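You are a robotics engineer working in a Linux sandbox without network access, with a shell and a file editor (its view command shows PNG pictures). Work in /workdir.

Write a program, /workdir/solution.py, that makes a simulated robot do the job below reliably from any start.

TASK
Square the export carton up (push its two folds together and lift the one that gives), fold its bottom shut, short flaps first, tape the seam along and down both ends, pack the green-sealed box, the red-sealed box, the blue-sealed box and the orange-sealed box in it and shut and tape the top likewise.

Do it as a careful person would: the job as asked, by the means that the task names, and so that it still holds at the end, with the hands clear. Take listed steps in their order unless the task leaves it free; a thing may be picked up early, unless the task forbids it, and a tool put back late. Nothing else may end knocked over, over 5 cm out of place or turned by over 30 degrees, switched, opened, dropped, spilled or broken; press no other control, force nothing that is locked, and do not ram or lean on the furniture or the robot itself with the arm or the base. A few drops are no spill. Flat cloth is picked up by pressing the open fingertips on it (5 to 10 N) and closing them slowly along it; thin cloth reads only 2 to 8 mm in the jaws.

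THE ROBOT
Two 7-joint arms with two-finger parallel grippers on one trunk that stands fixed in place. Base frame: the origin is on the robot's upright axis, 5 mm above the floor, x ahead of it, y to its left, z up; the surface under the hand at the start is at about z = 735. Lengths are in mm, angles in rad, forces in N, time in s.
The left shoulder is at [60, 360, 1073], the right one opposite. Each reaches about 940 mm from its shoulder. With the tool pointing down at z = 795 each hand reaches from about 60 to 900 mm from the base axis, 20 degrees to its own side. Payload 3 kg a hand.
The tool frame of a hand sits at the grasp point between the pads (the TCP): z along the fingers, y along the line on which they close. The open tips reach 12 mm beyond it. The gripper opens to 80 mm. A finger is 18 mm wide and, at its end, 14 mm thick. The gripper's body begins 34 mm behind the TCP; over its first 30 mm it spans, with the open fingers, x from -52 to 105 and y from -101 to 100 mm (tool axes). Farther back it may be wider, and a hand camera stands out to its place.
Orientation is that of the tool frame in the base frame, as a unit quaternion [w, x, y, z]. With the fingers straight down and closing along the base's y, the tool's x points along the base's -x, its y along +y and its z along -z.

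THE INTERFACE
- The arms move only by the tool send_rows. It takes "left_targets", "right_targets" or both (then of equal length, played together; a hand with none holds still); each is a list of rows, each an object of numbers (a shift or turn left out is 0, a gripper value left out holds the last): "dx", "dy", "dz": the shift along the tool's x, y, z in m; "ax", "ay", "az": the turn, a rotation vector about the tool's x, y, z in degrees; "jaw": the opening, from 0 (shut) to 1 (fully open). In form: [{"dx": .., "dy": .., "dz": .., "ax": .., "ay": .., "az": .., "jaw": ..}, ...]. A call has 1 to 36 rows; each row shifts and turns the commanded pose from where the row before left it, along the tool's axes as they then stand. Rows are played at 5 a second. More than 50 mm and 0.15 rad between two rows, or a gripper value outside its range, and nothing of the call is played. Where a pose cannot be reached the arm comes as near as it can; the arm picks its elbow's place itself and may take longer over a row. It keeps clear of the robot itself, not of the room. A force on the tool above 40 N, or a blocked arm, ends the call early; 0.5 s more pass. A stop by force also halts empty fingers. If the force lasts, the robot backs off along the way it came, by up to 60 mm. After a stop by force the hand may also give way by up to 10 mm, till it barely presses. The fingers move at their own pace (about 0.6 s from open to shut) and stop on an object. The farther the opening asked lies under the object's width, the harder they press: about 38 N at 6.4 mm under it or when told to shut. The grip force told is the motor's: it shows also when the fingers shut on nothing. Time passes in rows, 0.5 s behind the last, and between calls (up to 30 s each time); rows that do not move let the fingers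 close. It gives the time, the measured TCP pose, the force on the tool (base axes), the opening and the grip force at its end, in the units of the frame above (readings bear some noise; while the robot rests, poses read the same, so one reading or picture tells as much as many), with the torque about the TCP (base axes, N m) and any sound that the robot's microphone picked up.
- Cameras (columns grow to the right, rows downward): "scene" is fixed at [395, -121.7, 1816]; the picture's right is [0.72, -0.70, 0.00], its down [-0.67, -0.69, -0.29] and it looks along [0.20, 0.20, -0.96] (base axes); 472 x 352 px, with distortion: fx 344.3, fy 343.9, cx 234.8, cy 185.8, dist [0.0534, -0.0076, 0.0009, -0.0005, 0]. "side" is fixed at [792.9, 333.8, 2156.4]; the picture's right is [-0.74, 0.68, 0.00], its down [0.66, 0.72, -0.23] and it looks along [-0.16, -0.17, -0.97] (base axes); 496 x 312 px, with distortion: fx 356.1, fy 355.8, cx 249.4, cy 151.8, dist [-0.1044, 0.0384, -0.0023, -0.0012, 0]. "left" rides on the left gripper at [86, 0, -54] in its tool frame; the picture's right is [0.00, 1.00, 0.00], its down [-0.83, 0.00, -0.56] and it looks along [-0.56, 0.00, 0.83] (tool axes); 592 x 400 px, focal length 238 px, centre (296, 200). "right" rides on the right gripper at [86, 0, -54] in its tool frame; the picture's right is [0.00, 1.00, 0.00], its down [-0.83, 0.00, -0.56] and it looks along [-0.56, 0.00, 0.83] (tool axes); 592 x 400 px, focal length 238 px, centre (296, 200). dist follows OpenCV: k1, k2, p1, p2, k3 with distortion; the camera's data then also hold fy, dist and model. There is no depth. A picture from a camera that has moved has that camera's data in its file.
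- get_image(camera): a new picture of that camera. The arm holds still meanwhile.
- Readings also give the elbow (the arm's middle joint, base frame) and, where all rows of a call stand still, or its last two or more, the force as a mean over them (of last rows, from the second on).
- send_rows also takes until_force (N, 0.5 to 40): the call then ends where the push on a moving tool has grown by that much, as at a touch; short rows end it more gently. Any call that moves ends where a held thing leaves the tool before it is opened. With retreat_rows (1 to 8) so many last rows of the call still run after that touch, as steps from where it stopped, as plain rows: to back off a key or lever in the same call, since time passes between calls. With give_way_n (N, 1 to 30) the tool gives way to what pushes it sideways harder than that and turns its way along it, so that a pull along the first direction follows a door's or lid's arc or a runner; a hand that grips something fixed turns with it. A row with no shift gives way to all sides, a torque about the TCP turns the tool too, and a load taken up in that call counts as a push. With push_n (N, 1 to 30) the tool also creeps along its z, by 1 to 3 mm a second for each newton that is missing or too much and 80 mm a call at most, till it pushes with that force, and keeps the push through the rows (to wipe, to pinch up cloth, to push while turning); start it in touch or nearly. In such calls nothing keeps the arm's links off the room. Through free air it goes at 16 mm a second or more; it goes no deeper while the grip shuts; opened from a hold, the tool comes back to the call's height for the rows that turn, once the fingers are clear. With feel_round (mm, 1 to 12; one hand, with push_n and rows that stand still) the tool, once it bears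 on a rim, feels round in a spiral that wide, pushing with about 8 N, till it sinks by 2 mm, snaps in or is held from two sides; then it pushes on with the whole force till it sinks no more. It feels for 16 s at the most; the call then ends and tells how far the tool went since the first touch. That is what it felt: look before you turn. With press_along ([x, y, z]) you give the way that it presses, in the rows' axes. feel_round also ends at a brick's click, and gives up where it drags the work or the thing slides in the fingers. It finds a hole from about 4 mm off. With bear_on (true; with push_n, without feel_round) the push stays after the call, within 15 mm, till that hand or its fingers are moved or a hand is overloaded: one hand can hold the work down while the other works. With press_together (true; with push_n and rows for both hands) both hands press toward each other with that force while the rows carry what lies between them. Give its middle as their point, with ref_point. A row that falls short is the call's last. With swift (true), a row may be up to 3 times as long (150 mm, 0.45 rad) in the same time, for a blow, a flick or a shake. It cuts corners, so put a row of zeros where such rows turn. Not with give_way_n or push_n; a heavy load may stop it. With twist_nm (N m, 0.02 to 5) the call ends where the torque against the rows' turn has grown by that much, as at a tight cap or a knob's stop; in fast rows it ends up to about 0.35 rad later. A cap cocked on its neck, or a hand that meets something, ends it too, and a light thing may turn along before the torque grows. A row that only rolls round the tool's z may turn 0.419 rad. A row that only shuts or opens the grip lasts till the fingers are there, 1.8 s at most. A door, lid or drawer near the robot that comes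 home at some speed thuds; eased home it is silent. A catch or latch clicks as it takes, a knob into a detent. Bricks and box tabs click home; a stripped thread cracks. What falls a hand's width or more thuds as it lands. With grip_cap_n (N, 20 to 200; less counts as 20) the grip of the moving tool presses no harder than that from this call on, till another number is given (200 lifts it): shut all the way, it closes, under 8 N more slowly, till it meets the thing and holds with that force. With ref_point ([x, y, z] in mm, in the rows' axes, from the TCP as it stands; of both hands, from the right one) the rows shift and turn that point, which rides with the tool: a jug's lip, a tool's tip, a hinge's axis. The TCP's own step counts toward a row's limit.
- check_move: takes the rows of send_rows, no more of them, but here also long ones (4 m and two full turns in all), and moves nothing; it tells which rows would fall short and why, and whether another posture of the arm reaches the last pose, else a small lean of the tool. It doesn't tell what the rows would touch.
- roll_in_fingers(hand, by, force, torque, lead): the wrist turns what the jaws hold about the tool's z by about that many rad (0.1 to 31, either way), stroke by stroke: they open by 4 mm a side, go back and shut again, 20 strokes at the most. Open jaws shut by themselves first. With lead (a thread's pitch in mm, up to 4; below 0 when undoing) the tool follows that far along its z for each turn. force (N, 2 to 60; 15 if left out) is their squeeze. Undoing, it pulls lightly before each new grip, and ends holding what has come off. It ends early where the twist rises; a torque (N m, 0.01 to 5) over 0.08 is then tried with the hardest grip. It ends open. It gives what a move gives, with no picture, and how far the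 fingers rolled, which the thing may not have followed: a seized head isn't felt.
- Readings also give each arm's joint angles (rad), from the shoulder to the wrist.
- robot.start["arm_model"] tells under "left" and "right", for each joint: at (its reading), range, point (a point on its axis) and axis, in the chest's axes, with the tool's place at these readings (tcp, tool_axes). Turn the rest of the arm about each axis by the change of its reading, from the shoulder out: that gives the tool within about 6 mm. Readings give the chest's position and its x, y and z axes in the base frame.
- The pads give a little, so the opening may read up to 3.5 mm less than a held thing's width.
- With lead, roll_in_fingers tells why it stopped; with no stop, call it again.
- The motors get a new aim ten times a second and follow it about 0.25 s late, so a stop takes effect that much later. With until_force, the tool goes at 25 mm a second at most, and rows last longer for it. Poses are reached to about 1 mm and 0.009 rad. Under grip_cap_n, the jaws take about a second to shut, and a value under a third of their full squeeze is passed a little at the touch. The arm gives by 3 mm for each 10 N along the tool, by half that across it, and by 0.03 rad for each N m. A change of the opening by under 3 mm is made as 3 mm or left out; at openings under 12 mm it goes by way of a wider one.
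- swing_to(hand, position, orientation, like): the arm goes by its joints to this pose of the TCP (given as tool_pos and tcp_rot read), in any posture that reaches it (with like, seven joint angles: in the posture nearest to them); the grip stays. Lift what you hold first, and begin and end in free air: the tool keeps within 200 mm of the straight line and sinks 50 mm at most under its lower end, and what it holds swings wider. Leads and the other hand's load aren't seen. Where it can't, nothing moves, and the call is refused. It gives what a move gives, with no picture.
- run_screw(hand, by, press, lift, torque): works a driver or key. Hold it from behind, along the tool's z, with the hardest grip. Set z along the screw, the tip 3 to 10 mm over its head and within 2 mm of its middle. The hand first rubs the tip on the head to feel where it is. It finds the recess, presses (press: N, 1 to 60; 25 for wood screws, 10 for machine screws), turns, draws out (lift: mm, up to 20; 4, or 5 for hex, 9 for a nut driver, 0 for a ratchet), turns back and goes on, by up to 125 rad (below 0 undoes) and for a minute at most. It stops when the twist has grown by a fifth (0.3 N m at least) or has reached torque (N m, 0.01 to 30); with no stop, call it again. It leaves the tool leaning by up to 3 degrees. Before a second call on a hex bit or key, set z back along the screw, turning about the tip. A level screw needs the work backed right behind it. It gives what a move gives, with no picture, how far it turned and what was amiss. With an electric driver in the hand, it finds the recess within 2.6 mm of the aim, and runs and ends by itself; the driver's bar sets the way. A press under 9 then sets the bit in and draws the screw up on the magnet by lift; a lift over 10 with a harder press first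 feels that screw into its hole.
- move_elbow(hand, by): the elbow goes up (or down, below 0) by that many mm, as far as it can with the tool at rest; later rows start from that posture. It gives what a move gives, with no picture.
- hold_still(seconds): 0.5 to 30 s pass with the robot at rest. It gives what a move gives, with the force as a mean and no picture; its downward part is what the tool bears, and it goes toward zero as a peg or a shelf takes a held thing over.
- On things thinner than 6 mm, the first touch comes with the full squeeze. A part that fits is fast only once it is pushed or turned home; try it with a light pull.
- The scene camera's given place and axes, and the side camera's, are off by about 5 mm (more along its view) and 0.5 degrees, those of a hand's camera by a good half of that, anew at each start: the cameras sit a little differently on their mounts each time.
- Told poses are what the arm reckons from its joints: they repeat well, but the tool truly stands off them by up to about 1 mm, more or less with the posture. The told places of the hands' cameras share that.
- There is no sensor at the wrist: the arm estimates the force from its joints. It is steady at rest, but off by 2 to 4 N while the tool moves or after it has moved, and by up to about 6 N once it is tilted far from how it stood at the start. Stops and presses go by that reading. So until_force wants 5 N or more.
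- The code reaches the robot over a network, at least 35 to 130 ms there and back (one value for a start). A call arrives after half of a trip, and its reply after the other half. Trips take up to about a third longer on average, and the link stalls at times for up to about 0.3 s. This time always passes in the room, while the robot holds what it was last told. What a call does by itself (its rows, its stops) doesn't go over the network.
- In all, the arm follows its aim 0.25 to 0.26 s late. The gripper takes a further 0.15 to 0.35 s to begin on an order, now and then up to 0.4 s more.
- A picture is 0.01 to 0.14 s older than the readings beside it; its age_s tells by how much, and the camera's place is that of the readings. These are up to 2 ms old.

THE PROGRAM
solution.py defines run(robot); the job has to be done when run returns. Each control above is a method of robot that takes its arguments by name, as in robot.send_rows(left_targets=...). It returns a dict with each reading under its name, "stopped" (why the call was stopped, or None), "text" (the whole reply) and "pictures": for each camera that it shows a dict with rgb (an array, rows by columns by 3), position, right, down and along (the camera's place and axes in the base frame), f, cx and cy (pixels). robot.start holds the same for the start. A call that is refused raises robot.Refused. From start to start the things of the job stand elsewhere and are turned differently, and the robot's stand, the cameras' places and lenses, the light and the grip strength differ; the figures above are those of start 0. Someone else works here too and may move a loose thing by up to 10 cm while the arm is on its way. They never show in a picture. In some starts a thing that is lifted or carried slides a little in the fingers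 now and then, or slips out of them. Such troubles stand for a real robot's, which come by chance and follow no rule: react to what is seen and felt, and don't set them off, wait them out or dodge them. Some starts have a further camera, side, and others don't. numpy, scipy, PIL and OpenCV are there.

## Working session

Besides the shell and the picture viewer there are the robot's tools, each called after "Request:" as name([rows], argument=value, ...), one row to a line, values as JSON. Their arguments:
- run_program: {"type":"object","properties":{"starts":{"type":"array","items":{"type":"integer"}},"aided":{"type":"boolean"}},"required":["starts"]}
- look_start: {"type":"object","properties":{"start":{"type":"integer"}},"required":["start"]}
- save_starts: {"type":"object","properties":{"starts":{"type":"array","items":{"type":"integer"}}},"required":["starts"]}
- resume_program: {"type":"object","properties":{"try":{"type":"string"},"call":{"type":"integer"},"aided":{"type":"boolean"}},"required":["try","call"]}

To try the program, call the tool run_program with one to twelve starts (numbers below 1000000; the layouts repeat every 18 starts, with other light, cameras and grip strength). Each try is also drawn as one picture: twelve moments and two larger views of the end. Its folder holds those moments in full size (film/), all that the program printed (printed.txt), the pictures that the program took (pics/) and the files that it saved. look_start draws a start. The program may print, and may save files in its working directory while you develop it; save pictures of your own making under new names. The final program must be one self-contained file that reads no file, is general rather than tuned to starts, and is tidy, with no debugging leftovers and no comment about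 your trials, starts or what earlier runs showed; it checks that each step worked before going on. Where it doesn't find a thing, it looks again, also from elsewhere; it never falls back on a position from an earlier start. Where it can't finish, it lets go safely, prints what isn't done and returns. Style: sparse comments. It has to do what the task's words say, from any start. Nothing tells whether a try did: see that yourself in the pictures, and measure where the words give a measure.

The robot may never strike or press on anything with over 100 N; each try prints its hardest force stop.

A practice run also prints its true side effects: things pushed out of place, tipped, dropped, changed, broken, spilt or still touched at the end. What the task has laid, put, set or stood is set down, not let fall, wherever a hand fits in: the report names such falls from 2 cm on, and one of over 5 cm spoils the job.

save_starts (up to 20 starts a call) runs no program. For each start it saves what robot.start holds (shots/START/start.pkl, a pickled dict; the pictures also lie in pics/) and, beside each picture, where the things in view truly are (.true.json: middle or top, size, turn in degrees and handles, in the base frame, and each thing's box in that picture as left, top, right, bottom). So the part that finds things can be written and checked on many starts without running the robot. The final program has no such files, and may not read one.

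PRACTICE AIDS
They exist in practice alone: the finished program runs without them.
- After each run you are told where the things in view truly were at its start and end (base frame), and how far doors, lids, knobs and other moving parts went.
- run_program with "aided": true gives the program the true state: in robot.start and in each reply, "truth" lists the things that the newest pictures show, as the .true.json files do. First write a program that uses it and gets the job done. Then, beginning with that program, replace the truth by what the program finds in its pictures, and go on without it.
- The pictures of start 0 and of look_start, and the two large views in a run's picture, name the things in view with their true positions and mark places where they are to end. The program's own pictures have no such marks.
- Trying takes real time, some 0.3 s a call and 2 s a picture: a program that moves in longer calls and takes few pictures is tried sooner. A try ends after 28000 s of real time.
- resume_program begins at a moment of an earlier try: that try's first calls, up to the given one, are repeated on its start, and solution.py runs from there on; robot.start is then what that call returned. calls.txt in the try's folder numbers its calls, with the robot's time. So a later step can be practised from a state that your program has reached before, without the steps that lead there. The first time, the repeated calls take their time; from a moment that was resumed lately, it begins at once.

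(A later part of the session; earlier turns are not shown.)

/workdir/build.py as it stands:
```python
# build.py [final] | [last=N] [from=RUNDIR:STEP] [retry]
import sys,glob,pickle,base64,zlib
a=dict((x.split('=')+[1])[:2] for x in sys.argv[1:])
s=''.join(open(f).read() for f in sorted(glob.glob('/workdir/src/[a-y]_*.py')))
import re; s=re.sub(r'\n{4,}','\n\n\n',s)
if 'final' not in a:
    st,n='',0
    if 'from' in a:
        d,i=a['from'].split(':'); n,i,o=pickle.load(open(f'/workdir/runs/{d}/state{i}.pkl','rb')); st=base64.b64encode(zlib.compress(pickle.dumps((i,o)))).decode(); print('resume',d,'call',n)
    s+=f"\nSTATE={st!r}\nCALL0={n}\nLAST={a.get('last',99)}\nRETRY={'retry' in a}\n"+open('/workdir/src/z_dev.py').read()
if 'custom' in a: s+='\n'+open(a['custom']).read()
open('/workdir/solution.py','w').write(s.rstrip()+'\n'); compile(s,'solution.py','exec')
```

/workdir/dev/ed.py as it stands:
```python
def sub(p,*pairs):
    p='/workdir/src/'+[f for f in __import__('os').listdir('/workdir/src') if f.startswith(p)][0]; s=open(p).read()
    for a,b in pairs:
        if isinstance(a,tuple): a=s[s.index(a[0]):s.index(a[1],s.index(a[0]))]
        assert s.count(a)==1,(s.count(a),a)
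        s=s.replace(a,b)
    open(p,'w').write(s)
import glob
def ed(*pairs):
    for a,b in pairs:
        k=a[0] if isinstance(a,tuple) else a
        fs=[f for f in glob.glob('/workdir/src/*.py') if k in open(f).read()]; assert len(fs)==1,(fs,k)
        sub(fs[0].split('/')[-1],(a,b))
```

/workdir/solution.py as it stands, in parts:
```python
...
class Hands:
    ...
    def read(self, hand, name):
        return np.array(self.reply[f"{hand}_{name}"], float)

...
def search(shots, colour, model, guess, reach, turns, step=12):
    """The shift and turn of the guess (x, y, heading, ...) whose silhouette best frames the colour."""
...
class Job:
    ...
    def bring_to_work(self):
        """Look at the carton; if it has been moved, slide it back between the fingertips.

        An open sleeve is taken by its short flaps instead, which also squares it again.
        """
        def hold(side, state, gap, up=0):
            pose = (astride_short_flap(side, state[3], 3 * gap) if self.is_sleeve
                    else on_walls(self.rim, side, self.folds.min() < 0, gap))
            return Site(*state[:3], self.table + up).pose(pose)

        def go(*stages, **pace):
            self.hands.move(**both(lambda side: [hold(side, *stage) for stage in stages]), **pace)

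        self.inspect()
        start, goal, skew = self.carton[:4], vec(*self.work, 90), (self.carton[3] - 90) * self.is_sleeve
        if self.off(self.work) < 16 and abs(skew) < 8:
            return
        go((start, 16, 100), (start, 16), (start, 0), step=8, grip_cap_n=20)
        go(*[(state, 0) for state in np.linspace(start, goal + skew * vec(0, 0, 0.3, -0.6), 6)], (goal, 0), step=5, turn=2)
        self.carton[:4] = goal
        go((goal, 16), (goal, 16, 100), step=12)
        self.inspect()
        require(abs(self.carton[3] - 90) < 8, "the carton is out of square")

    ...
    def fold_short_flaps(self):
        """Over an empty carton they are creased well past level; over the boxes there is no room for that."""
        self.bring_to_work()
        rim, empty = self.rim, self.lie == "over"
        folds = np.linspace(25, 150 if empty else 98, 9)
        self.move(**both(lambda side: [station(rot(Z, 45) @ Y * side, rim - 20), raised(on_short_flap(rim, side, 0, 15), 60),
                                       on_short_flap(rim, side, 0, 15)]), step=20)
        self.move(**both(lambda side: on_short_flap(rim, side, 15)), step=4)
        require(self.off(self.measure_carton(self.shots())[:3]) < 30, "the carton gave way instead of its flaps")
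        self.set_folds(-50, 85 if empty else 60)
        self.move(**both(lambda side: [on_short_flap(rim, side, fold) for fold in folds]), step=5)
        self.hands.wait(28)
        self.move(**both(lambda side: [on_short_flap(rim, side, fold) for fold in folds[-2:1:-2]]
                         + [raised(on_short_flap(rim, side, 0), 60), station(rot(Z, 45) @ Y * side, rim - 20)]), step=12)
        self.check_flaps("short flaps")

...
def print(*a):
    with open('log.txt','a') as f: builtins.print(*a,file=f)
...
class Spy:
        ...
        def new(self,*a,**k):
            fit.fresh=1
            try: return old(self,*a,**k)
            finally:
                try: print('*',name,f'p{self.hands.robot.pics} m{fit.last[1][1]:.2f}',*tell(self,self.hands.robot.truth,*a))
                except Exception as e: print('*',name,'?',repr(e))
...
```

```bash
cd /workdir && python3 - <<'E'
exec(open('/workdir/dev/ed.py').read())
ed(('[:3]) < 30, "the carton gave way','[:3]) < 15, "the carton gave way'),('< 16 and abs(skew) < 8:','< 16 and abs(skew) < 4.5:'))
E
python3 build.py final && cp solution.py final_v5.py && python3 - <<'E'
import ast,re,collections
s=open('/workdir/solution.py').read(); t=ast.parse(s)
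names=[n.name for n in ast.walk(t) if isinstance(n,(ast.FunctionDef,ast.ClassDef))]+[x.id for n in t.body if isinstance(n,ast.Assign) for x in ast.walk(n.targets[0]) if isinstance(x,ast.Name)]
w=collections.Counter(re.findall(r'\w+',s))
print('unused',[n for n in names if w[n]<2], 'lines',s.count('\n'),'longest',max(map(len,s.split('\n'))))
print([l.strip() for l in s.split('\n') if re.search(r'\bopen\(|pickle|truth|imwrite|\bstart \d|trial|debug|print\(',l)])
print([l.strip() for l in s.split('\n') if '#' in l])
E
cat src/h_run.py; python3 -m pyflakes solution.py 2>&1 | head -5
```

```text
unused [] lines 1720 longest 129
['print(f"Trying to {name}: {trouble}")', 'print("Not done:", "; ".join(name for name, _ in steps[done:]))', 'print("The carton is packed and taped.")']
['# Ways for the gun to lie: roll, pitch and the height of its middle.', '# ---------------------------------------------------------------- moving', '# ---------------------------------------------------------------- seeing', "# ---------------------------------------------------------------- hand poses, each in its thing's frame", '# ---------------------------------------------------------------- choosing places to work', '# ---------------------------------------------------------------- the job', '# finding the things', '# squaring the carton up', '# flaps', '# The left hand keeps the short flaps down until the first long one covers them.', '# taping', '# turning over and packing', '# Each box first shoves those before it to the wall, then backs off to leave the fingers room.']

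def run(robot):
    job = Job(robot)
    steps = job.steps()
    for done, (name, step) in enumerate(steps):
        if not job.attempt(name, step):
            print("Not done:", "; ".join(name for name, _ in steps[done:]))
            return
    print("The carton is packed and taped.")
python3.13: No module named pyflakes
```

Request:
run_program(starts=[228,229,230,231,232,233,234,235,236,237])

```text
start 228: the program ran to its end; ended at 1285 s after 614 calls; force stops 0; side effects: none; picture: runs/150_start228/film.png
truly, at the start (base frame, mm): green-sealed box middle [792.0, -320.0, 809.0], turned 12.0 degrees; export carton inside top [545.0, 274.0, 821.0], turned -164.0 degrees; red-sealed box middle [782.0, -263.0, 809.0], turned 12.0 degrees; blue-sealed box middle [768.0, -207.0, 809.0], turned 12.0 degrees; orange-sealed box middle [758.0, -150.0, 809.0], turned 12.0 degrees; export carton left wall middle [593.0, 216.0, 750.0], turned to 2.0 degrees (shut 90.0, open 0.0); ribbed foam stand middle [774.0, -235.0, 759.0], turned 12.0 degrees; export carton left bottom flap middle [563.0, 321.0, 750.0], turned to 0.0 degrees (shut 90.0, open 0.0); export carton front bottom flap middle [533.0, 317.0, 744.0], turned to 0.0 degrees (shut 90.0, open 0.0); export carton left top flap middle [623.0, 110.0, 750.0], turned to 0.0 degrees (shut 90.0, open 0.0); export carton back wall middle [420.0, 166.0, 753.0], turned to 178.0 degrees (shut 90.0, open 0.0); export carton front top flap middle [595.0, 98.0, 744.0], turned to 0.0 degrees (shut 90.0, open 0.0); export carton back bottom flap middle [389.0, 276.0, 753.0], turned to 0.0 degrees (shut 90.0, open 0.0); export carton right wall middle [390.0, 158.0, 747.0], turned to 2.0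 degrees (shut 90.0, open 0.0); export carton back top flap middle [451.0, 57.0, 753.0], turned to 0.0 degrees (shut 90.0, open 0.0); export carton right top flap middle [421.0, 52.0, 747.0], turned to -0.0 degrees (shut 90.0, open 0.0)
truly, at the end (base frame, mm): export carton middle [412.0, -30.0, 820.0], turned 153.0 degrees; export carton inside top [447.0, 38.0, 750.0], turned 153.0 degrees; red-sealed box middle [466.0, 67.0, 813.0], turned 153.0 degrees; blue-sealed box middle [453.0, 45.0, 813.0], turned 153.0 degrees; orange-sealed box middle [435.0, 1.0, 813.0], turned 153.0 degrees; export carton back top flap middle [464.0, 73.0, 895.0], turned to 90.2 degrees (shut 90.0, open 0.0); export carton front top flap middle [429.0, 4.0, 895.0], turned to 90.2 degrees (shut 90.0, open 0.0); export carton right top flap middle [385.0, 70.0, 891.0], turned to 89.9 degrees (shut 90.0, open 0.0); export carton left top flap middle [508.0, 8.0, 891.0], turned to 89.9 degrees (shut 90.0, open 0.0); export carton back wall middle [481.0, 107.0, 820.0], turned to 90.2 degrees (shut 90.0, open 0.0); export carton right wall middle [351.0, 87.0, 820.0], turned to 89.8 degrees (shut 90.0, open 0.0); export carton left wall middle [542.0, -10.0, 820.0], turned to 89.8 degrees (shut 90.0, open 0.0); export carton back bottom flap middle [464.0, 73.0, 744.0], turned to 90.0 degrees (shut 90.0, open 0.0); export carton front bottom flap middle [429.0, 4.0, 744.0], turned to 90.0 degrees (shut 90.0, open 0.0); export carton left bottom flap middle [508.0, 8.0, 748.0], turned to 89.7 degrees (shut 90.0, open 0.0)
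truly, parts that move: export carton left wall turns from 90 (shut) to 0 (open) degrees: 2 at the start, 2 to 135 on the way, 89.8 at the end; export carton left bottom flap turns from 90 (shut) to 0 (open) degrees: 0 at the start, 0 to 142.5 on the way, 89.7 at the end; export carton front bottom flap turns from 90 (shut) to 0 (open) degrees: 0 at the start, -90.4 to 90.3 on the way, 90 at the end; export carton left top flap turns from 90 (shut) to 0 (open) degrees: 0 at the start, 0 to 93.8 on the way, 89.9 at the end; export carton back wall turns from 90 (shut) to 0 (open) degrees: 178 at the start, 45 to 178 on the way, 90.2 at the end; export carton front top flap turns from 90 (shut) to 0 (open) degrees: 0 at the start, -90.9 to 90.3 on the way, 90.2 at the end; export carton back bottom flap turns from 90 (shut) to 0 (open) degrees: 0 at the start, -92.3 to 90.3 on the way, 90 at the end; export carton right wall turns from 90 (shut) to 0 (open) degrees: 2 at the start, 2 to 135 on the way, 89.8 at the end
Trying to tape the bottom: stopped (left hand): the held thing left the tool; the commanded pose is now the measured one
The carton is packed and taped.

start 229: the program ran to its end; ended at 1100 s after 526 calls; force stops 0; side effects: none; picture: runs/150_start229/film.png
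truly, at the start (base frame, mm): green-sealed box middle [616.0, -224.0, 810.0], turned 15.0 degrees; export carton inside top [741.0, 217.0, 822.0], turned 178.0 degrees; red-sealed box middle [603.0, -168.0, 810.0], turned 15.0 degrees; blue-sealed box middle [586.0, -112.0, 810.0], turned 15.0 degrees; orange-sealed box middle [573.0, -56.0, 810.0], turned 15.0 degrees; export carton back bottom flap middle [593.0, 266.0, 754.0], turned to 0.0 degrees (shut 90.0, open 0.0); export carton back wall middle [589.0, 152.0, 754.0], turned to 178.0 degrees (shut 90.0, open 0.0); export carton front bottom flap middle [743.0, 261.0, 745.0], turned to 0.0 degrees (shut 90.0, open 0.0); export carton left bottom flap middle [773.0, 256.0, 751.0], turned to 0.0 degrees (shut 90.0, open 0.0); ribbed foam stand middle [594.0, -140.0, 760.0], turned 15.0 degrees; export carton left wall middle [769.0, 147.0, 751.0], turned to 2.0 degrees (shut 90.0, open 0.0); export carton back top flap middle [586.0, 38.0, 754.0], turned to 0.0 degrees (shut 90.0, open 0.0); red tape gun middle [791.0, 468.0, 772.0], turned 18.0 degrees
truly, at the end (base frame, mm): export carton middle [464.0, 129.0, 820.0], turned 157.0 degrees; green-sealed box middle [523.0, 254.0, 814.0], turned 157.0 degrees; red-sealed box middle [512.0, 231.0, 814.0], turned 157.0 degrees; blue-sealed box middle [503.0, 208.0, 814.0], turned 157.0 degrees; orange-sealed box middle [480.0, 165.0, 814.0], turned -23.0 degrees; export carton front top flap middle [479.0, 165.0, 896.0], turned to 90.2 degrees (shut 90.0, open 0.0); export carton back top flap middle [508.0, 236.0, 896.0], turned to 90.2 degrees (shut 90.0, open 0.0); export carton left top flap middle [557.0, 173.0, 892.0], turned to 89.9 degrees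 (shut 90.0, open 0.0); export carton right top flap middle [431.0, 228.0, 892.0], turned to 89.9 degrees (shut 90.0, open 0.0); export carton back wall middle [523.0, 271.0, 820.0], turned to 90.6 degrees (shut 90.0, open 0.0); export carton right wall middle [395.0, 243.0, 820.0], turned to 89.4 degrees (shut 90.0, open 0.0); export carton left wall middle [592.0, 158.0, 820.0], turned to 89.4 degrees (shut 90.0, open 0.0); export carton front bottom flap middle [479.0, 165.0, 745.0], turned to 90.0 degrees (shut 90.0, open 0.0); export carton back bottom flap middle [508.0, 236.0, 745.0], turned to 90.0 degrees (shut 90.0, open 0.0); export carton left bottom flap middle [557.0, 173.0, 749.0], turned to 89.7 degrees (shut 90.0, open 0.0); ribbed foam stand middle [594.0, -140.0, 760.0], turned 15.0 degrees
truly, parts that move: export carton back bottom flap turns from 90 (shut) to 0 (open) degrees: 0 at the start, -91.4 to 90.3 on the way, 90 at the end; export carton back wall turns from 90 (shut) to 0 (open) degrees: 178 at the start, 45 to 178 on the way, 90.6 at the end; export carton front bottom flap turns from 90 (shut) to 0 (open) degrees: 0 at the start, -91.1 to 90.3 on the way, 90 at the end; export carton left bottom flap turns from 90 (shut) to 0 (open) degrees: 0 at the start, 0 to 144.5 on the way, 89.7 at the end; export carton left wall turns from 90 (shut) to 0 (open) degrees: 2 at the start, 2 to 135 on the way, 89.4 at the end; export carton back top flap turns from 90 (shut) to 0 (open) degrees: 0 at the start, -91.8 to 90.3 on the way, 90.2 at the end; export carton front top flap turns from 90 (shut) to 0 (open) degrees: 0 at the start, -90.9 to 90.3 on the way, 90.2 at the end; export carton left top flap turns from 90 (shut) to 0 (open) degrees: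 0 at the start, 0 to 93.9 on the way, 89.9 at the end
The carton is packed and taped.

start 230: the program ran to its end; ended at 1116 s after 543 calls; force stops 0; side effects: none; picture: runs/150_start230/film.png
truly, at the start (base frame, mm): green-sealed box middle [693.0, -316.0, 797.0], turned -9.0 degrees; export carton inside top [608.0, 159.0, 809.0], turned -160.0 degrees; red-sealed box middle [705.0, -259.0, 797.0], turned -9.0 degrees; blue-sealed box middle [713.0, -201.0, 797.0], turned -9.0 degrees; orange-sealed box middle [724.0, -144.0, 797.0], turned -9.0 degrees; export carton left wall middle [660.0, 104.0, 739.0], turned to 2.0 degrees (shut 90.0, open 0.0); export carton left bottom flap middle [623.0, 207.0, 739.0], turned to 0.0 degrees (shut 90.0, open 0.0); ribbed foam stand middle [708.0, -230.0, 747.0], turned -9.0 degrees; export carton back top flap middle [528.0, -64.0, 741.0], turned to 0.0 degrees (shut 90.0, open 0.0); export carton right top flap middle [498.0, -70.0, 735.0], turned to -0.0 degrees (shut 90.0, open 0.0); export carton front bottom flap middle [593.0, 201.0, 732.0], turned to 0.0 degrees (shut 90.0, open 0.0); export carton left top flap middle [696.0, 0.0, 739.0], turned to 0.0 degrees (shut 90.0, open 0.0); export carton front top flap middle [669.0, -14.0, 732.0], turned to 0.0 degrees (shut 90.0, open 0.0); export carton back wall middle [490.0, 43.0, 741.0], turned to 178.0 degrees (shut 90.0, open 0.0); export carton back bottom flap middle [452.0, 151.0, 741.0], turned to 0.0 degrees (shut 90.0, open 0.0); export carton right wall middle [461.0, 33.0, 735.0], turned to 2.0 degrees (shut 90.0, open 0.0)
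truly, at the end (base frame, mm): export carton middle [419.0, -26.0, 808.0], turned 155.0 degrees; green-sealed box middle [481.0, 96.0, 801.0], turned -26.0 degrees; export carton inside top [452.0, 43.0, 738.0], turned 155.0 degrees; red-sealed box middle [470.0, 73.0, 801.0], turned -26.0 degrees; blue-sealed box middle [459.0, 50.0, 801.0], turned -26.0 degrees; orange-sealed box middle [439.0, 9.0, 801.0], turned -26.0 degrees; export carton front top flap middle [436.0, 8.0, 883.0], turned to 90.3 degrees (shut 90.0, open 0.0); export carton back top flap middle [467.0, 79.0, 883.0], turned to 90.2 degrees (shut 90.0, open 0.0); export carton left top flap middle [513.0, 14.0, 879.0], turned to 90.0 degrees (shut 90.0, open 0.0); export carton right top flap middle [389.0, 73.0, 879.0], turned to 90.0 degrees (shut 90.0, open 0.0); export carton back wall middle [484.0, 113.0, 808.0], turned to 90.5 degrees (shut 90.0, open 0.0); export carton left wall middle [548.0, -2.0, 808.0], turned to 89.5 degrees (shut 90.0, open 0.0); export carton right wall middle [355.0, 89.0, 808.0], turned to 89.5 degrees (shut 90.0, open 0.0); export carton front bottom flap middle [436.0, 8.0, 732.0], turned to 90.0 degrees (shut 90.0, open 0.0); export carton back bottom flap middle [467.0, 79.0, 732.0], turned to 90.0 degrees (shut 90.0, open 0.0); export carton left bottom flap middle [513.0, 14.0, 736.0], turned to 89.7 degrees (shut 90.0, open 0.0)
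truly, parts that move: export carton left wall turns from 90 (shut) to 0 (open) degrees: 2 at the start, 2 to 135 on the way, 89.5 at the end; export carton left bottom flap turns from 90 (shut) to 0 (open) degrees: 0 at the start, 0 to 142.5 on the way, 89.7 at the end; export carton back top flap turns from 90 (shut) to 0 (open) degrees: 0 at the start, -91.2 to 90.3 on the way, 90.2 at the end; export carton right top flap turns from 90 (shut) to 0 (open) degrees: -0 at the start, -0 to 94.9 on the way, 90 at the end; export carton front bottom flap turns from 90 (shut) to 0 (open) degrees: 0 at the start, -91.4 to 90.3 on the way, 90 at the end; export carton left top flap turns from 90 (shut) to 0 (open) degrees: 0 at the start, 0 to 94.9 on the way, 90 at the end; export carton front top flap turns from 90 (shut) to 0 (open) degrees: 0 at the start, -91.4 to 90.3 on the way, 90.3 at the end; export carton back wall turns from 90 (shut) to 0 (open) degrees: 178 at the start, 45 to 178 on the way, 90.5 at the end
Trying to pack the green-sealed box: stopped in row 6 (right hand): the held thing left the tool; the commanded pose is now the measured one
The carton is packed and taped.

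start 231: the program ran to its end; ended at 1108 s after 528 calls; force stops 0; side effects: none; picture: runs/150_start231/film.png
truly, at the start (base frame, mm): green-sealed box middle [566.0, -152.0, 817.0], turned 180.0 degrees; export carton inside top [643.0, 259.0, 828.0], turned -138.0 degrees; red-sealed box middle [563.0, -210.0, 817.0], turned 180.0 degrees; blue-sealed box middle [565.0, -268.0, 817.0], turned 180.0 degrees; orange-sealed box middle [562.0, -326.0, 817.0], turned 180.0 degrees; export carton back wall middle [579.0, 107.0, 760.0], turned to 178.0 degrees (shut 90.0, open 0.0); export carton back bottom flap middle [502.0, 192.0, 760.0], turned to 0.0 degrees (shut 90.0, open 0.0); export carton right wall middle [556.0, 87.0, 754.0], turned to 2.0 degrees (shut 90.0, open 0.0); export carton left wall middle [712.0, 228.0, 758.0], turned to 2.0 degrees (shut 90.0, open 0.0); export carton front bottom flap middle [614.0, 292.0, 751.0], turned to 0.0 degrees (shut 90.0, open 0.0); export carton left bottom flap middle [639.0, 310.0, 758.0], turned to 0.0 degrees (shut 90.0, open 0.0); export carton back top flap middle [655.0, 23.0, 760.0], turned to 0.0 degrees (shut 90.0, open 0.0); export carton right top flap middle [630.0, 6.0, 754.0], turned to -0.0 degrees (shut 90.0, open 0.0); export carton front top flap middle [766.0, 123.0, 751.0], turned to 0.0 degrees (shut 90.0, open 0.0); export carton left top flap middle [786.0, 146.0, 758.0], turned to 0.0 degrees (shut 90.0, open 0.0); ribbed foam stand middle [565.0, -239.0, 767.0], turned 180.0 degrees
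truly, at the end (base frame, mm): export carton middle [486.0, 63.0, 827.0], turned 169.0 degrees; green-sealed box middle [515.0, 196.0, 820.0], turned -11.0 degrees; export carton inside top [501.0, 139.0, 757.0], turned 169.0 degrees; red-sealed box middle [512.0, 171.0, 820.0], turned -11.0 degrees; blue-sealed box middle [505.0, 147.0, 820.0], turned -11.0 degrees; orange-sealed box middle [496.0, 102.0, 820.0], turned -11.0 degrees; export carton back top flap middle [507.0, 177.0, 903.0], turned to 90.1 degrees (shut 90.0, open 0.0); export carton front top flap middle [493.0, 101.0, 903.0], turned to 90.2 degrees (shut 90.0, open 0.0); export carton left top flap middle [567.0, 125.0, 899.0], turned to 89.9 degrees (shut 90.0, open 0.0); export carton right top flap middle [433.0, 152.0, 899.0], turned to 89.9 degrees (shut 90.0, open 0.0); export carton back wall middle [514.0, 214.0, 827.0], turned to 90.5 degrees (shut 90.0, open 0.0); export carton left wall middle [605.0, 118.0, 827.0], turned to 89.5 degrees (shut 90.0, open 0.0); export carton right wall middle [395.0, 159.0, 827.0], turned to 89.5 degrees (shut 90.0, open 0.0); export carton back bottom flap middle [507.0, 177.0, 751.0], turned to 90.0 degrees (shut 90.0, open 0.0); export carton left bottom flap middle [567.0, 125.0, 755.0], turned to 89.7 degrees (shut 90.0, open 0.0); ribbed foam stand middle [565.0, -239.0, 767.0], turned 180.0 degrees
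truly, parts that move: export carton back wall turns from 90 (shut) to 0 (open) degrees: 178 at the start, 45 to 178 on the way, 90.5 at the end; export carton back bottom flap turns from 90 (shut) to 0 (open) degrees: 0 at the start, -91.6 to 90.3 on the way, 90 at the end; export carton right wall turns from 90 (shut) to 0 (open) degrees: 2 at the start, 2 to 135 on the way, 89.5 at the end; export carton left wall turns from 90 (shut) to 0 (open) degrees: 2 at the start, 2 to 135 on the way, 89.5 at the end; export carton front bottom flap turns from 90 (shut) to 0 (open) degrees: 0 at the start, -91.8 to 90.3 on the way, 90.1 at the end; export carton left bottom flap turns from 90 (shut) to 0 (open) degrees: 0 at the start, 0 to 139.7 on the way, 89.7 at the end; export carton back top flap turns from 90 (shut) to 0 (open) degrees: 0 at the start, -91.7 to 90.3 on the way, 90.1 at the end; export carton right top flap turns from 90 (shut) to 0 (open) degrees: -0 at the start, -0.1 to 93.2 on the way, 89.9 at the end
The carton is packed and taped.

start 232: the program ran to its end; ended at 1041 s after 520 calls; force stops 0; side effects: none; picture: runs/150_start232/film.png
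truly, at the start (base frame, mm): green-sealed box middle [571.0, -214.0, 800.0], turned -71.0 degrees; export carton inside top [631.0, 267.0, 811.0], turned -118.0 degrees; red-sealed box middle [627.0, -197.0, 800.0], turned -71.0 degrees; blue-sealed box middle [681.0, -176.0, 800.0], turned -71.0 degrees; orange-sealed box middle [736.0, -159.0, 800.0], turned -71.0 degrees; ribbed foam stand middle [653.0, -186.0, 750.0], turned -71.0 degrees; export carton back bottom flap middle [521.0, 156.0, 744.0], turned to 0.0 degrees (shut 90.0, open 0.0); export carton back wall middle [621.0, 102.0, 744.0], turned to 178.0 degrees (shut 90.0, open 0.0); export carton right bottom flap middle [510.0, 127.0, 737.0], turned to -0.0 degrees (shut 90.0, open 0.0); export carton front bottom flap middle [592.0, 288.0, 734.0], turned to 0.0 degrees (shut 90.0, open 0.0); export carton left bottom flap middle [610.0, 312.0, 741.0], turned to 0.0 degrees (shut 90.0, open 0.0); export carton right wall middle [607.0, 75.0, 737.0], turned to 2.0 degrees (shut 90.0, open 0.0); export carton left wall middle [706.0, 260.0, 741.0], turned to 2.0 degrees (shut 90.0, open 0.0); export carton back top flap middle [721.0, 48.0, 744.0], turned to 0.0 degrees (shut 90.0, open 0.0); export carton right top flap middle [704.0, 23.0, 737.0], turned to -0.0 degrees (shut 90.0, open 0.0); export carton left top flap middle [803.0, 208.0, 741.0], turned to 0.0 degrees (shut 90.0, open 0.0)
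truly, at the end (base frame, mm): export carton middle [413.0, -40.0, 810.0], turned 154.0 degrees; green-sealed box middle [476.0, 81.0, 803.0], turned -26.0 degrees; red-sealed box middle [464.0, 59.0, 803.0], turned -26.0 degrees; blue-sealed box middle [454.0, 36.0, 803.0], turned -26.0 degrees; orange-sealed box middle [433.0, -5.0, 803.0], turned -26.0 degrees; export carton front top flap middle [430.0, -6.0, 886.0], turned to 90.3 degrees (shut 90.0, open 0.0); export carton back top flap middle [462.0, 65.0, 886.0], turned to 90.2 degrees (shut 90.0, open 0.0); export carton left top flap middle [508.0, -1.0, 882.0], turned to 90.0 degrees (shut 90.0, open 0.0); export carton right top flap middle [385.0, 60.0, 882.0], turned to 90.0 degrees (shut 90.0, open 0.0); export carton back wall middle [479.0, 99.0, 810.0], turned to 91.0 degrees (shut 90.0, open 0.0); export carton left wall middle [542.0, -18.0, 810.0], turned to 89.0 degrees (shut 90.0, open 0.0); export carton right wall middle [351.0, 77.0, 810.0], turned to 89.0 degrees (shut 90.0, open 0.0); export carton front bottom flap middle [430.0, -6.0, 734.0], turned to 90.0 degrees (shut 90.0, open 0.0); export carton back bottom flap middle [462.0, 65.0, 734.0], turned to 90.0 degrees (shut 90.0, open 0.0); export carton left bottom flap middle [508.0, -1.0, 738.0], turned to 89.7 degrees (shut 90.0, open 0.0); ribbed foam stand middle [653.0, -186.0, 750.0], turned -71.0 degrees
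truly, parts that move: export carton back bottom flap turns from 90 (shut) to 0 (open) degrees: 0 at the start, -91.9 to 90.3 on the way, 90 at the end; export carton back wall turns from 90 (shut) to 0 (open) degrees: 178 at the start, 45 to 178 on the way, 91 at the end; export carton right bottom flap turns from 90 (shut) to 0 (open) degrees: -0 at the start, -0 to 142.4 on the way, 89.8 at the end; export carton front bottom flap turns from 90 (shut) to 0 (open) degrees: 0 at the start, -92.3 to 90.3 on the way, 90 at the end; export carton left bottom flap turns from 90 (shut) to 0 (open) degrees: 0 at the start, 0 to 140.3 on the way, 89.7 at the end; export carton right wall turns from 90 (shut) to 0 (open) degrees: 2 at the start, 2 to 89.4 on the way, 89 at the end; export carton left wall turns from 90 (shut) to 0 (open) degrees: 2 at the start, 2 to 135 on the way, 89 at the end; export carton back top flap turns from 90 (shut) to 0 (open) degrees: 0 at the start, -91.5 to 90.3 on the way, 90.2 at the end
The carton is packed and taped.

start 233: the program ran to its end; ended at 1066 s after 517 calls; force stops 0; side effects: none; picture: runs/150_start233/film.png
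truly, at the start (base frame, mm): green-sealed box middle [570.0, -189.0, 806.0], turned -175.0 degrees; export carton inside top [580.0, 155.0, 817.0], turned -153.0 degrees; red-sealed box middle [573.0, -247.0, 806.0], turned -175.0 degrees; blue-sealed box middle [580.0, -305.0, 806.0], turned -175.0 degrees; orange-sealed box middle [583.0, -363.0, 806.0], turned -175.0 degrees; export carton left bottom flap middle [588.0, 205.0, 747.0], turned to 0.0 degrees (shut 90.0, open 0.0); export carton front bottom flap middle [560.0, 195.0, 741.0], turned to 0.0 degrees (shut 90.0, open 0.0); export carton left wall middle [639.0, 107.0, 747.0], turned to 2.0 degrees (shut 90.0, open 0.0); export carton back bottom flap middle [426.0, 126.0, 750.0], turned to 0.0 degrees (shut 90.0, open 0.0); ribbed foam stand middle [577.0, -276.0, 756.0], turned -175.0 degrees; export carton back wall middle [478.0, 25.0, 750.0], turned to 178.0 degrees (shut 90.0, open 0.0); export carton right wall middle [451.0, 11.0, 743.0], turned to 2.0 degrees (shut 90.0, open 0.0); export carton left top flap middle [689.0, 9.0, 747.0], turned to 0.0 degrees (shut 90.0, open 0.0); export carton front top flap middle [664.0, -8.0, 741.0], turned to 0.0 degrees (shut 90.0, open 0.0); export carton back top flap middle [530.0, -76.0, 750.0], turned to 0.0 degrees (shut 90.0, open 0.0); export carton right top flap middle [502.0, -87.0, 743.0], turned to -0.0 degrees (shut 90.0, open 0.0)
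truly, at the end (base frame, mm): export carton middle [410.0, -23.0, 816.0], turned 153.0 degrees; green-sealed box middle [478.0, 95.0, 809.0], turned -27.0 degrees; export carton inside top [446.0, 45.0, 747.0], turned 153.0 degrees; red-sealed box middle [465.0, 74.0, 809.0], turned -27.0 degrees; blue-sealed box middle [452.0, 52.0, 809.0], turned -27.0 degrees; orange-sealed box middle [430.0, 11.0, 809.0], turned -27.0 degrees; export carton back top flap middle [462.0, 80.0, 892.0], turned to 90.2 degrees (shut 90.0, open 0.0); export carton front top flap middle [428.0, 11.0, 892.0], turned to 90.2 degrees (shut 90.0, open 0.0); export carton left top flap middle [506.0, 14.0, 888.0], turned to 89.9 degrees (shut 90.0, open 0.0); export carton right top flap middle [384.0, 77.0, 888.0], turned to 89.9 degrees (shut 90.0, open 0.0); export carton back wall middle [480.0, 114.0, 816.0], turned to 90.5 degrees (shut 90.0, open 0.0); export carton left wall middle [540.0, -3.0, 816.0], turned to 89.5 degrees (shut 90.0, open 0.0); export carton right wall middle [350.0, 95.0, 816.0], turned to 89.5 degrees (shut 90.0, open 0.0); export carton back bottom flap middle [462.0, 80.0, 741.0], turned to 90.0 degrees (shut 90.0, open 0.0); export carton front bottom flap middle [428.0, 11.0, 741.0], turned to 90.0 degrees (shut 90.0, open 0.0); export carton left bottom flap middle [506.0, 14.0, 744.0], turned to 89.7 degrees (shut 90.0, open 0.0)
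truly, parts that move: export carton left bottom flap turns from 90 (shut) to 0 (open) degrees: 0 at the start, 0 to 140.2 on the way, 89.7 at the end; export carton front bottom flap turns from 90 (shut) to 0 (open) degrees: 0 at the start, -90.1 to 90.3 on the way, 90 at the end; export carton left wall turns from 90 (shut) to 0 (open) degrees: 2 at the start, 2 to 135 on the way, 89.5 at the end; export carton back bottom flap turns from 90 (shut) to 0 (open) degrees: 0 at the start, -91.3 to 90.3 on the way, 90 at the end; export carton back wall turns from 90 (shut) to 0 (open) degrees: 178 at the start, 45 to 178 on the way, 90.5 at the end; export carton right wall turns from 90 (shut) to 0 (open) degrees: 2 at the start, 2 to 89.7 on the way, 89.5 at the end; export carton left top flap turns from 90 (shut) to 0 (open) degrees: 0 at the start, 0 to 92.9 on the way, 89.9 at the end; export carton front top flap turns from 90 (shut) to 0 (open) degrees: 0 at the start, -91 to 90.3 on the way, 90.2 at the end
The carton is packed and taped.

start 234: the program ran to its end; ended at 1056 s after 520 calls; force stops 0; side effects: none; picture: runs/150_start234/film.png
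truly, at the start (base frame, mm): green-sealed box middle [736.0, -182.0, 808.0], turned 87.0 degrees; export carton inside top [621.0, 241.0, 820.0], turned -119.0 degrees; red-sealed box middle [678.0, -177.0, 808.0], turned 87.0 degrees; blue-sealed box middle [620.0, -177.0, 808.0], turned 87.0 degrees; orange-sealed box middle [562.0, -172.0, 808.0], turned 87.0 degrees; ribbed foam stand middle [649.0, -178.0, 758.0], turned 87.0 degrees; export carton left bottom flap middle [600.0, 286.0, 750.0], turned to 0.0 degrees (shut 90.0, open 0.0); export carton front bottom flap middle [582.0, 262.0, 743.0], turned to 0.0 degrees (shut 90.0, open 0.0); export carton back bottom flap middle [510.0, 131.0, 752.0], turned to 0.0 degrees (shut 90.0, open 0.0); export carton left wall middle [696.0, 233.0, 750.0], turned to 2.0 degrees (shut 90.0, open 0.0); export carton back wall middle [609.0, 76.0, 752.0], turned to 178.0 degrees (shut 90.0, open 0.0); export carton right wall middle [595.0, 49.0, 746.0], turned to 2.0 degrees (shut 90.0, open 0.0); export carton left top flap middle [793.0, 180.0, 750.0], turned to 0.0 degrees (shut 90.0, open 0.0); export carton front top flap middle [781.0, 152.0, 743.0], turned to 0.0 degrees (shut 90.0, open 0.0); export carton back top flap middle [709.0, 21.0, 752.0], turned to 0.0 degrees (shut 90.0, open 0.0); red tape gun middle [667.0, 492.0, 770.0], turned 3.0 degrees
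truly, at the end (base frame, mm): export carton middle [442.0, -2.0, 819.0], turned 160.0 degrees; green-sealed box middle [492.0, 125.0, 812.0], turned 160.0 degrees; red-sealed box middle [483.0, 101.0, 812.0], turned -20.0 degrees; blue-sealed box middle [475.0, 78.0, 812.0], turned -20.0 degrees; orange-sealed box middle [460.0, 33.0, 812.0], turned -19.0 degrees; export carton front top flap middle [455.0, 34.0, 894.0], turned to 90.3 degrees (shut 90.0, open 0.0); export carton back top flap middle [478.0, 108.0, 894.0], turned to 90.2 degrees (shut 90.0, open 0.0); export carton left top flap middle [531.0, 46.0, 890.0], turned to 90.0 degrees (shut 90.0, open 0.0); export carton right top flap middle [403.0, 95.0, 890.0], turned to 90.0 degrees (shut 90.0, open 0.0); export carton back wall middle [491.0, 143.0, 819.0], turned to 91.7 degrees (shut 90.0, open 0.0); export carton left wall middle [567.0, 34.0, 819.0], turned to 88.3 degrees (shut 90.0, open 0.0); export carton right wall middle [367.0, 108.0, 819.0], turned to 88.3 degrees (shut 90.0, open 0.0); export carton front bottom flap middle [455.0, 34.0, 743.0], turned to 90.0 degrees (shut 90.0, open 0.0); export carton back bottom flap middle [478.0, 108.0, 743.0], turned to 90.0 degrees (shut 90.0, open 0.0); export carton left bottom flap middle [531.0, 46.0, 747.0], turned to 89.7 degrees (shut 90.0, open 0.0); ribbed foam stand middle [649.0, -178.0, 758.0], turned 87.0 degrees
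truly, parts that move: export carton left bottom flap turns from 90 (shut) to 0 (open) degrees: 0 at the start, 0 to 142.2 on the way, 89.7 at the end; export carton front bottom flap turns from 90 (shut) to 0 (open) degrees: 0 at the start, -92.2 to 90.3 on the way, 90 at the end; export carton back bottom flap turns from 90 (shut) to 0 (open) degrees: 0 at the start, -91.9 to 90.3 on the way, 90 at the end; export carton left wall turns from 90 (shut) to 0 (open) degrees: 2 at the start, 2 to 135 on the way, 88.3 at the end; export carton back wall turns from 90 (shut) to 0 (open) degrees: 178 at the start, 45 to 178 on the way, 91.7 at the end; export carton right wall turns from 90 (shut) to 0 (open) degrees: 2 at the start, 2 to 88.3 on the way, 88.3 at the end; export carton left top flap turns from 90 (shut) to 0 (open) degrees: 0 at the start, 0 to 95.2 on the way, 90 at the end; export carton front top flap turns from 90 (shut) to 0 (open) degrees: 0 at the start, -92.1 to 90.3 on the way, 90.3 at the end
The carton is packed and taped.

start 235: the program ran to its end; ended at 1100 s after 532 calls; force stops 0; side effects: none; picture: runs/150_start235/film.png
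truly, at the start (base frame, mm): green-sealed box middle [706.0, 67.0, 805.0], turned -170.0 degrees; export carton inside top [574.0, 449.0, 817.0], turned -114.0 degrees; red-sealed box middle [715.0, 9.0, 805.0], turned -170.0 degrees; blue-sealed box middle [727.0, -47.0, 805.0], turned -170.0 degrees; orange-sealed box middle [735.0, -105.0, 805.0], turned -170.0 degrees; export carton back bottom flap middle [472.0, 330.0, 749.0], turned to 0.0 degrees (shut 90.0, open 0.0); export carton back wall middle [576.0, 283.0, 749.0], turned to 178.0 degrees (shut 90.0, open 0.0); export carton front bottom flap middle [533.0, 467.0, 740.0], turned to 0.0 degrees (shut 90.0, open 0.0); export carton left bottom flap middle [549.0, 493.0, 747.0], turned to 0.0 degrees (shut 90.0, open 0.0); export carton right wall middle [563.0, 256.0, 743.0], turned to 2.0 degrees (shut 90.0, open 0.0); export carton left wall middle [649.0, 448.0, 747.0], turned to 2.0 degrees (shut 90.0, open 0.0); export carton back top flap middle [680.0, 237.0, 749.0], turned to 0.0 degrees (shut 90.0, open 0.0); export carton front top flap middle [741.0, 374.0, 740.0], turned to 0.0 degrees (shut 90.0, open 0.0); export carton left top flap middle [750.0, 403.0, 747.0], turned to 0.0 degrees (shut 90.0, open 0.0)
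truly, at the end (base frame, mm): export carton middle [412.0, -34.0, 816.0], turned 153.0 degrees; green-sealed box middle [477.0, 84.0, 809.0], turned -27.0 degrees; export carton inside top [447.0, 34.0, 746.0], turned 153.0 degrees; red-sealed box middle [467.0, 61.0, 809.0], turned -27.0 degrees; blue-sealed box middle [456.0, 39.0, 809.0], turned -27.0 degrees; orange-sealed box middle [433.0, -1.0, 809.0], turned -27.0 degrees; export carton front top flap middle [429.0, 0.0, 891.0], turned to 90.2 degrees (shut 90.0, open 0.0); export carton back top flap middle [464.0, 69.0, 891.0], turned to 90.2 degrees (shut 90.0, open 0.0); export carton right top flap middle [385.0, 66.0, 887.0], turned to 89.9 degrees (shut 90.0, open 0.0); export carton left top flap middle [508.0, 3.0, 887.0], turned to 89.9 degrees (shut 90.0, open 0.0); export carton back wall middle [481.0, 103.0, 816.0], turned to 90.1 degrees (shut 90.0, open 0.0); export carton right wall middle [352.0, 83.0, 816.0], turned to 89.9 degrees (shut 90.0, open 0.0); export carton left wall middle [542.0, -14.0, 816.0], turned to 89.9 degrees (shut 90.0, open 0.0); export carton front bottom flap middle [429.0, 0.0, 740.0], turned to 90.0 degrees (shut 90.0, open 0.0); export carton back bottom flap middle [464.0, 69.0, 740.0], turned to 90.0 degrees (shut 90.0, open 0.0); export carton left bottom flap middle [508.0, 3.0, 744.0], turned to 89.7 degrees (shut 90.0, open 0.0)
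truly, parts that move: export carton back bottom flap turns from 90 (shut) to 0 (open) degrees: 0 at the start, -91.7 to 90.3 on the way, 90 at the end; export carton back wall turns from 90 (shut) to 0 (open) degrees: 178 at the start, 45 to 178 on the way, 90.1 at the end; export carton front bottom flap turns from 90 (shut) to 0 (open) degrees: 0 at the start, -91.5 to 90.3 on the way, 90 at the end; export carton left bottom flap turns from 90 (shut) to 0 (open) degrees: 0 at the start, 0 to 141.1 on the way, 89.7 at the end; export carton right wall turns from 90 (shut) to 0 (open) degrees: 2 at the start, 2 to 135 on the way, 89.9 at the end; export carton left wall turns from 90 (shut) to 0 (open) degrees: 2 at the start, 2 to 135 on the way, 89.9 at the end; export carton back top flap turns from 90 (shut) to 0 (open) degrees: 0 at the start, -90.8 to 90.3 on the way, 90.2 at the end; export carton front top flap turns from 90 (shut) to 0 (open) degrees: 0 at the start, -91.1 to 90.3 on the way, 90.2 at the end
The carton is packed and taped.

start 236: the program ran to its end; ended at 1044 s after 517 calls; force stops 0; side effects: none; picture: runs/150_start236/film.png
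truly, at the start (base frame, mm): green-sealed box middle [384.0, -212.0, 803.0], turned -74.0 degrees; export carton inside top [536.0, 274.0, 815.0], turned -86.0 degrees; red-sealed box middle [440.0, -198.0, 803.0], turned -74.0 degrees; blue-sealed box middle [495.0, -180.0, 803.0], turned -74.0 degrees; orange-sealed box middle [552.0, -166.0, 803.0], turned -74.0 degrees; export carton left bottom flap middle [494.0, 301.0, 744.0], turned to 0.0 degrees (shut 90.0, open 0.0); export carton front bottom flap middle [492.0, 271.0, 738.0], turned to 0.0 degrees (shut 90.0, open 0.0); export carton left wall middle [603.0, 308.0, 744.0], turned to 2.0 degrees (shut 90.0, open 0.0); export carton back bottom flap middle [501.0, 122.0, 747.0], turned to 0.0 degrees (shut 90.0, open 0.0); export carton back wall middle [614.0, 129.0, 747.0], turned to 178.0 degrees (shut 90.0, open 0.0); export carton right bottom flap middle [507.0, 92.0, 741.0], turned to -0.0 degrees (shut 90.0, open 0.0); ribbed foam stand middle [468.0, -188.0, 753.0], turned -74.0 degrees; export carton right wall middle [616.0, 98.0, 741.0], turned to 2.0 degrees (shut 90.0, open 0.0); export carton left top flap middle [713.0, 315.0, 744.0], turned to 0.0 degrees (shut 90.0, open 0.0); export carton front top flap middle [719.0, 285.0, 738.0], turned to 0.0 degrees (shut 90.0, open 0.0); red tape gun middle [575.0, 516.0, 765.0], turned -12.0 degrees
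truly, at the end (base frame, mm): export carton middle [432.0, 36.0, 814.0], turned 159.0 degrees; green-sealed box middle [482.0, 164.0, 807.0], turned 160.0 degrees; export carton inside top [459.0, 108.0, 744.0], turned 159.0 degrees; red-sealed box middle [474.0, 140.0, 807.0], turned -20.0 degrees; blue-sealed box middle [466.0, 116.0, 807.0], turned -20.0 degrees; orange-sealed box middle [450.0, 73.0, 807.0], turned -21.0 degrees; export carton front top flap middle [446.0, 72.0, 889.0], turned to 90.3 degrees (shut 90.0, open 0.0); export carton back top flap middle [471.0, 145.0, 889.0], turned to 90.2 degrees (shut 90.0, open 0.0); export carton left top flap middle [523.0, 84.0, 885.0], turned to 89.9 degrees (shut 90.0, open 0.0); export carton right top flap middle [394.0, 133.0, 885.0], turned to 89.9 degrees (shut 90.0, open 0.0); export carton back wall middle [485.0, 181.0, 814.0], turned to 90.6 degrees (shut 90.0, open 0.0); export carton left wall middle [559.0, 71.0, 814.0], turned to 89.4 degrees (shut 90.0, open 0.0); export carton right wall middle [358.0, 146.0, 814.0], turned to 89.4 degrees (shut 90.0, open 0.0); export carton front bottom flap middle [446.0, 72.0, 738.0], turned to 90.0 degrees (shut 90.0, open 0.0); export carton back bottom flap middle [471.0, 145.0, 738.0], turned to 90.0 degrees (shut 90.0, open 0.0); ribbed foam stand middle [468.0, -188.0, 753.0], turned -74.0 degrees
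truly, parts that move: export carton left bottom flap turns from 90 (shut) to 0 (open) degrees: 0 at the start, 0 to 141.9 on the way, 89.7 at the end; export carton front bottom flap turns from 90 (shut) to 0 (open) degrees: 0 at the start, -91.3 to 90.3 on the way, 90 at the end; export carton left wall turns from 90 (shut) to 0 (open) degrees: 2 at the start, 2 to 135 on the way, 89.4 at the end; export carton back bottom flap turns from 90 (shut) to 0 (open) degrees: 0 at the start, -92 to 90.3 on the way, 90 at the end; export carton back wall turns from 90 (shut) to 0 (open) degrees: 178 at the start, 45 to 178 on the way, 90.6 at the end; export carton right bottom flap turns from 90 (shut) to 0 (open) degrees: -0 at the start, -0 to 139.6 on the way, 89.7 at the end; export carton right wall turns from 90 (shut) to 0 (open) degrees: 2 at the start, 2 to 89.7 on the way, 89.4 at the end; export carton left top flap turns from 90 (shut) to 0 (open) degrees: 0 at the start, 0 to 95 on the way, 89.9 at the end
The carton is packed and taped.

start 237: the program ran to its end; ended at 1617 s after 861 calls; force stops 0; side effects: none; picture: runs/150_start237/film.png
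truly, at the start (base frame, mm): green-sealed box middle [578.0, -248.0, 799.0], turned -39.0 degrees; export carton inside top [527.0, 258.0, 810.0], turned -102.0 degrees; red-sealed box middle [616.0, -204.0, 799.0], turned -39.0 degrees; blue-sealed box middle [652.0, -158.0, 799.0], turned -39.0 degrees; orange-sealed box middle [690.0, -114.0, 799.0], turned -39.0 degrees; ribbed foam stand middle [633.0, -181.0, 749.0], turned -39.0 degrees; export carton back wall middle [563.0, 97.0, 743.0], turned to 178.0 degrees (shut 90.0, open 0.0); export carton left wall middle [601.0, 273.0, 740.0], turned to 2.0 degrees (shut 90.0, open 0.0); export carton back bottom flap middle [452.0, 121.0, 743.0], turned to 0.0 degrees (shut 90.0, open 0.0); export carton left bottom flap middle [494.0, 296.0, 740.0], turned to 0.0 degrees (shut 90.0, open 0.0); export carton front bottom flap middle [483.0, 267.0, 733.0], turned to 0.0 degrees (shut 90.0, open 0.0); export carton right wall middle [557.0, 67.0, 736.0], turned to 2.0 degrees (shut 90.0, open 0.0); export carton back top flap middle [674.0, 73.0, 743.0], turned to 0.0 degrees (shut 90.0, open 0.0); export carton left top flap middle [709.0, 250.0, 740.0], turned to 0.0 degrees (shut 90.0, open 0.0); export carton front top flap middle [706.0, 219.0, 733.0], turned to 0.0 degrees (shut 90.0, open 0.0)
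truly, at the end (base frame, mm): export carton middle [412.0, -31.0, 809.0], turned 153.0 degrees; green-sealed box middle [478.0, 89.0, 802.0], turned -27.0 degrees; red-sealed box middle [466.0, 67.0, 802.0], turned -27.0 degrees; blue-sealed box middle [456.0, 44.0, 802.0], turned -27.0 degrees; orange-sealed box middle [433.0, 2.0, 802.0], turned -27.0 degrees; export carton front top flap middle [430.0, 3.0, 885.0], turned to 90.3 degrees (shut 90.0, open 0.0); export carton back top flap middle [463.0, 73.0, 885.0], turned to 90.2 degrees (shut 90.0, open 0.0); export carton left top flap middle [507.0, 6.0, 881.0], turned to 90.0 degrees (shut 90.0, open 0.0); export carton right top flap middle [386.0, 70.0, 881.0], turned to 90.0 degrees (shut 90.0, open 0.0); export carton back wall middle [481.0, 107.0, 809.0], turned to 91.1 degrees (shut 90.0, open 0.0); export carton left wall middle [541.0, -11.0, 809.0], turned to 88.9 degrees (shut 90.0, open 0.0); export carton right wall middle [352.0, 87.0, 809.0], turned to 88.9 degrees (shut 90.0, open 0.0); export carton front bottom flap middle [430.0, 3.0, 733.0], turned to 90.0 degrees (shut 90.0, open 0.0); export carton back bottom flap middle [463.0, 73.0, 733.0], turned to 90.0 degrees (shut 90.0, open 0.0); export carton left bottom flap middle [507.0, 6.0, 737.0], turned to 89.7 degrees (shut 90.0, open 0.0); ribbed foam stand middle [634.0, -182.0, 749.0], turned -39.0 degrees
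truly, parts that move: export carton back wall turns from 90 (shut) to 0 (open) degrees: 178 at the start, 45 to 178 on the way, 91.1 at the end; export carton left wall turns from 90 (shut) to 0 (open) degrees: 2 at the start, 2 to 135 on the way, 88.9 at the end; export carton back bottom flap turns from 90 (shut) to 0 (open) degrees: 0 at the start, -91.4 to 90.3 on the way, 90 at the end; export carton left bottom flap turns from 90 (shut) to 0 (open) degrees: 0 at the start, 0 to 139.6 on the way, 89.7 at the end; export carton front bottom flap turns from 90 (shut) to 0 (open) degrees: 0 at the start, -91.8 to 90.3 on the way, 90 at the end; export carton right wall turns from 90 (shut) to 0 (open) degrees: 2 at the start, 2 to 89.6 on the way, 88.9 at the end; export carton back top flap turns from 90 (shut) to 0 (open) degrees: 0 at the start, -91.5 to 90.3 on the way, 90.2 at the end; export carton left top flap turns from 90 (shut) to 0 (open) degrees: 0 at the start, 0 to 95.1 on the way, 90 at the end
Trying to tape the bottom: stopped (left hand): the held thing left the tool; the commanded pose is now the measured one
Trying to tape the top: the tape does not stick to the carton's end
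Trying to tape the top: the tape does not stick to the seam
Trying to tape the top: the tape does not stick to the carton's end
The carton is packed and taped.
```

```bash
cd /workdir; grep "" runs/150*/printed.txt | sed 's/runs.150_start//; s/.printed.txt//' | cut -c1-140
```

```text
228:Trying to tape the bottom: stopped (left hand): the held thing left the tool; the commanded pose is now the measured one
228:The carton is packed and taped.
229:The carton is packed and taped.
230:Trying to pack the green-sealed box: stopped in row 6 (right hand): the held thing left the tool; the commanded pose is now the measured
230:The carton is packed and taped.
231:The carton is packed and taped.
232:The carton is packed and taped.
233:The carton is packed and taped.
234:The carton is packed and taped.
235:The carton is packed and taped.
236:The carton is packed and taped.
237:Trying to tape the bottom: stopped (left hand): the held thing left the tool; the commanded pose is now the measured one
237:Trying to tape the top: the tape does not stick to the carton's end
237:Trying to tape the top: the tape does not stick to the seam
237:Trying to tape the top: the tape does not stick to the carton's end
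237:The carton is packed and taped.
```

```bash
cd /workdir && cmp solution.py final_v5.py && python3 - <<'E'
import glob,re
from PIL import Image,ImageDraw
key=lambda f:int(re.search(r'/(\d+)_\w+\.png',f).group(1))
W,H=260,200
out=Image.new('RGB',(W*4,H*5))
for i,s in enumerate(range(228,238)):
    fs=sorted(glob.glob(f'runs/150_start{s}/pics/*.png'),key=key)
    for j,f in enumerate(fs[-2:]):
        im=Image.open(f).convert('RGB').resize((W,H)); ImageDraw.Draw(im).text((3,3),f'{s} {f.split("/")[-1]}',fill='yellow')
        out.paste(im,((i%2*2+j)*W,i//2*H))
out.save('v/ends150.png')
print([f.split('/')[-1] for f in sorted(glob.glob('runs/150_start228/pics/*.png'),key=key)][-26:])
E
```

```text
['519_left.png', '529_right.png', '533_left.png', '534_right.png', '537_left.png', '538_right.png', '546_left.png', '547_right.png', '551_left.png', '552_right.png', '566_left.png', '567_right.png', '571_left.png', '572_right.png', '576_left.png', '579_right.png', '583_left.png', '587_left.png', '589_left.png', '592_left.png', '648_left.png', '653_left.png', '659_left.png', '660_right.png', '664_left.png', '665_right.png']
```

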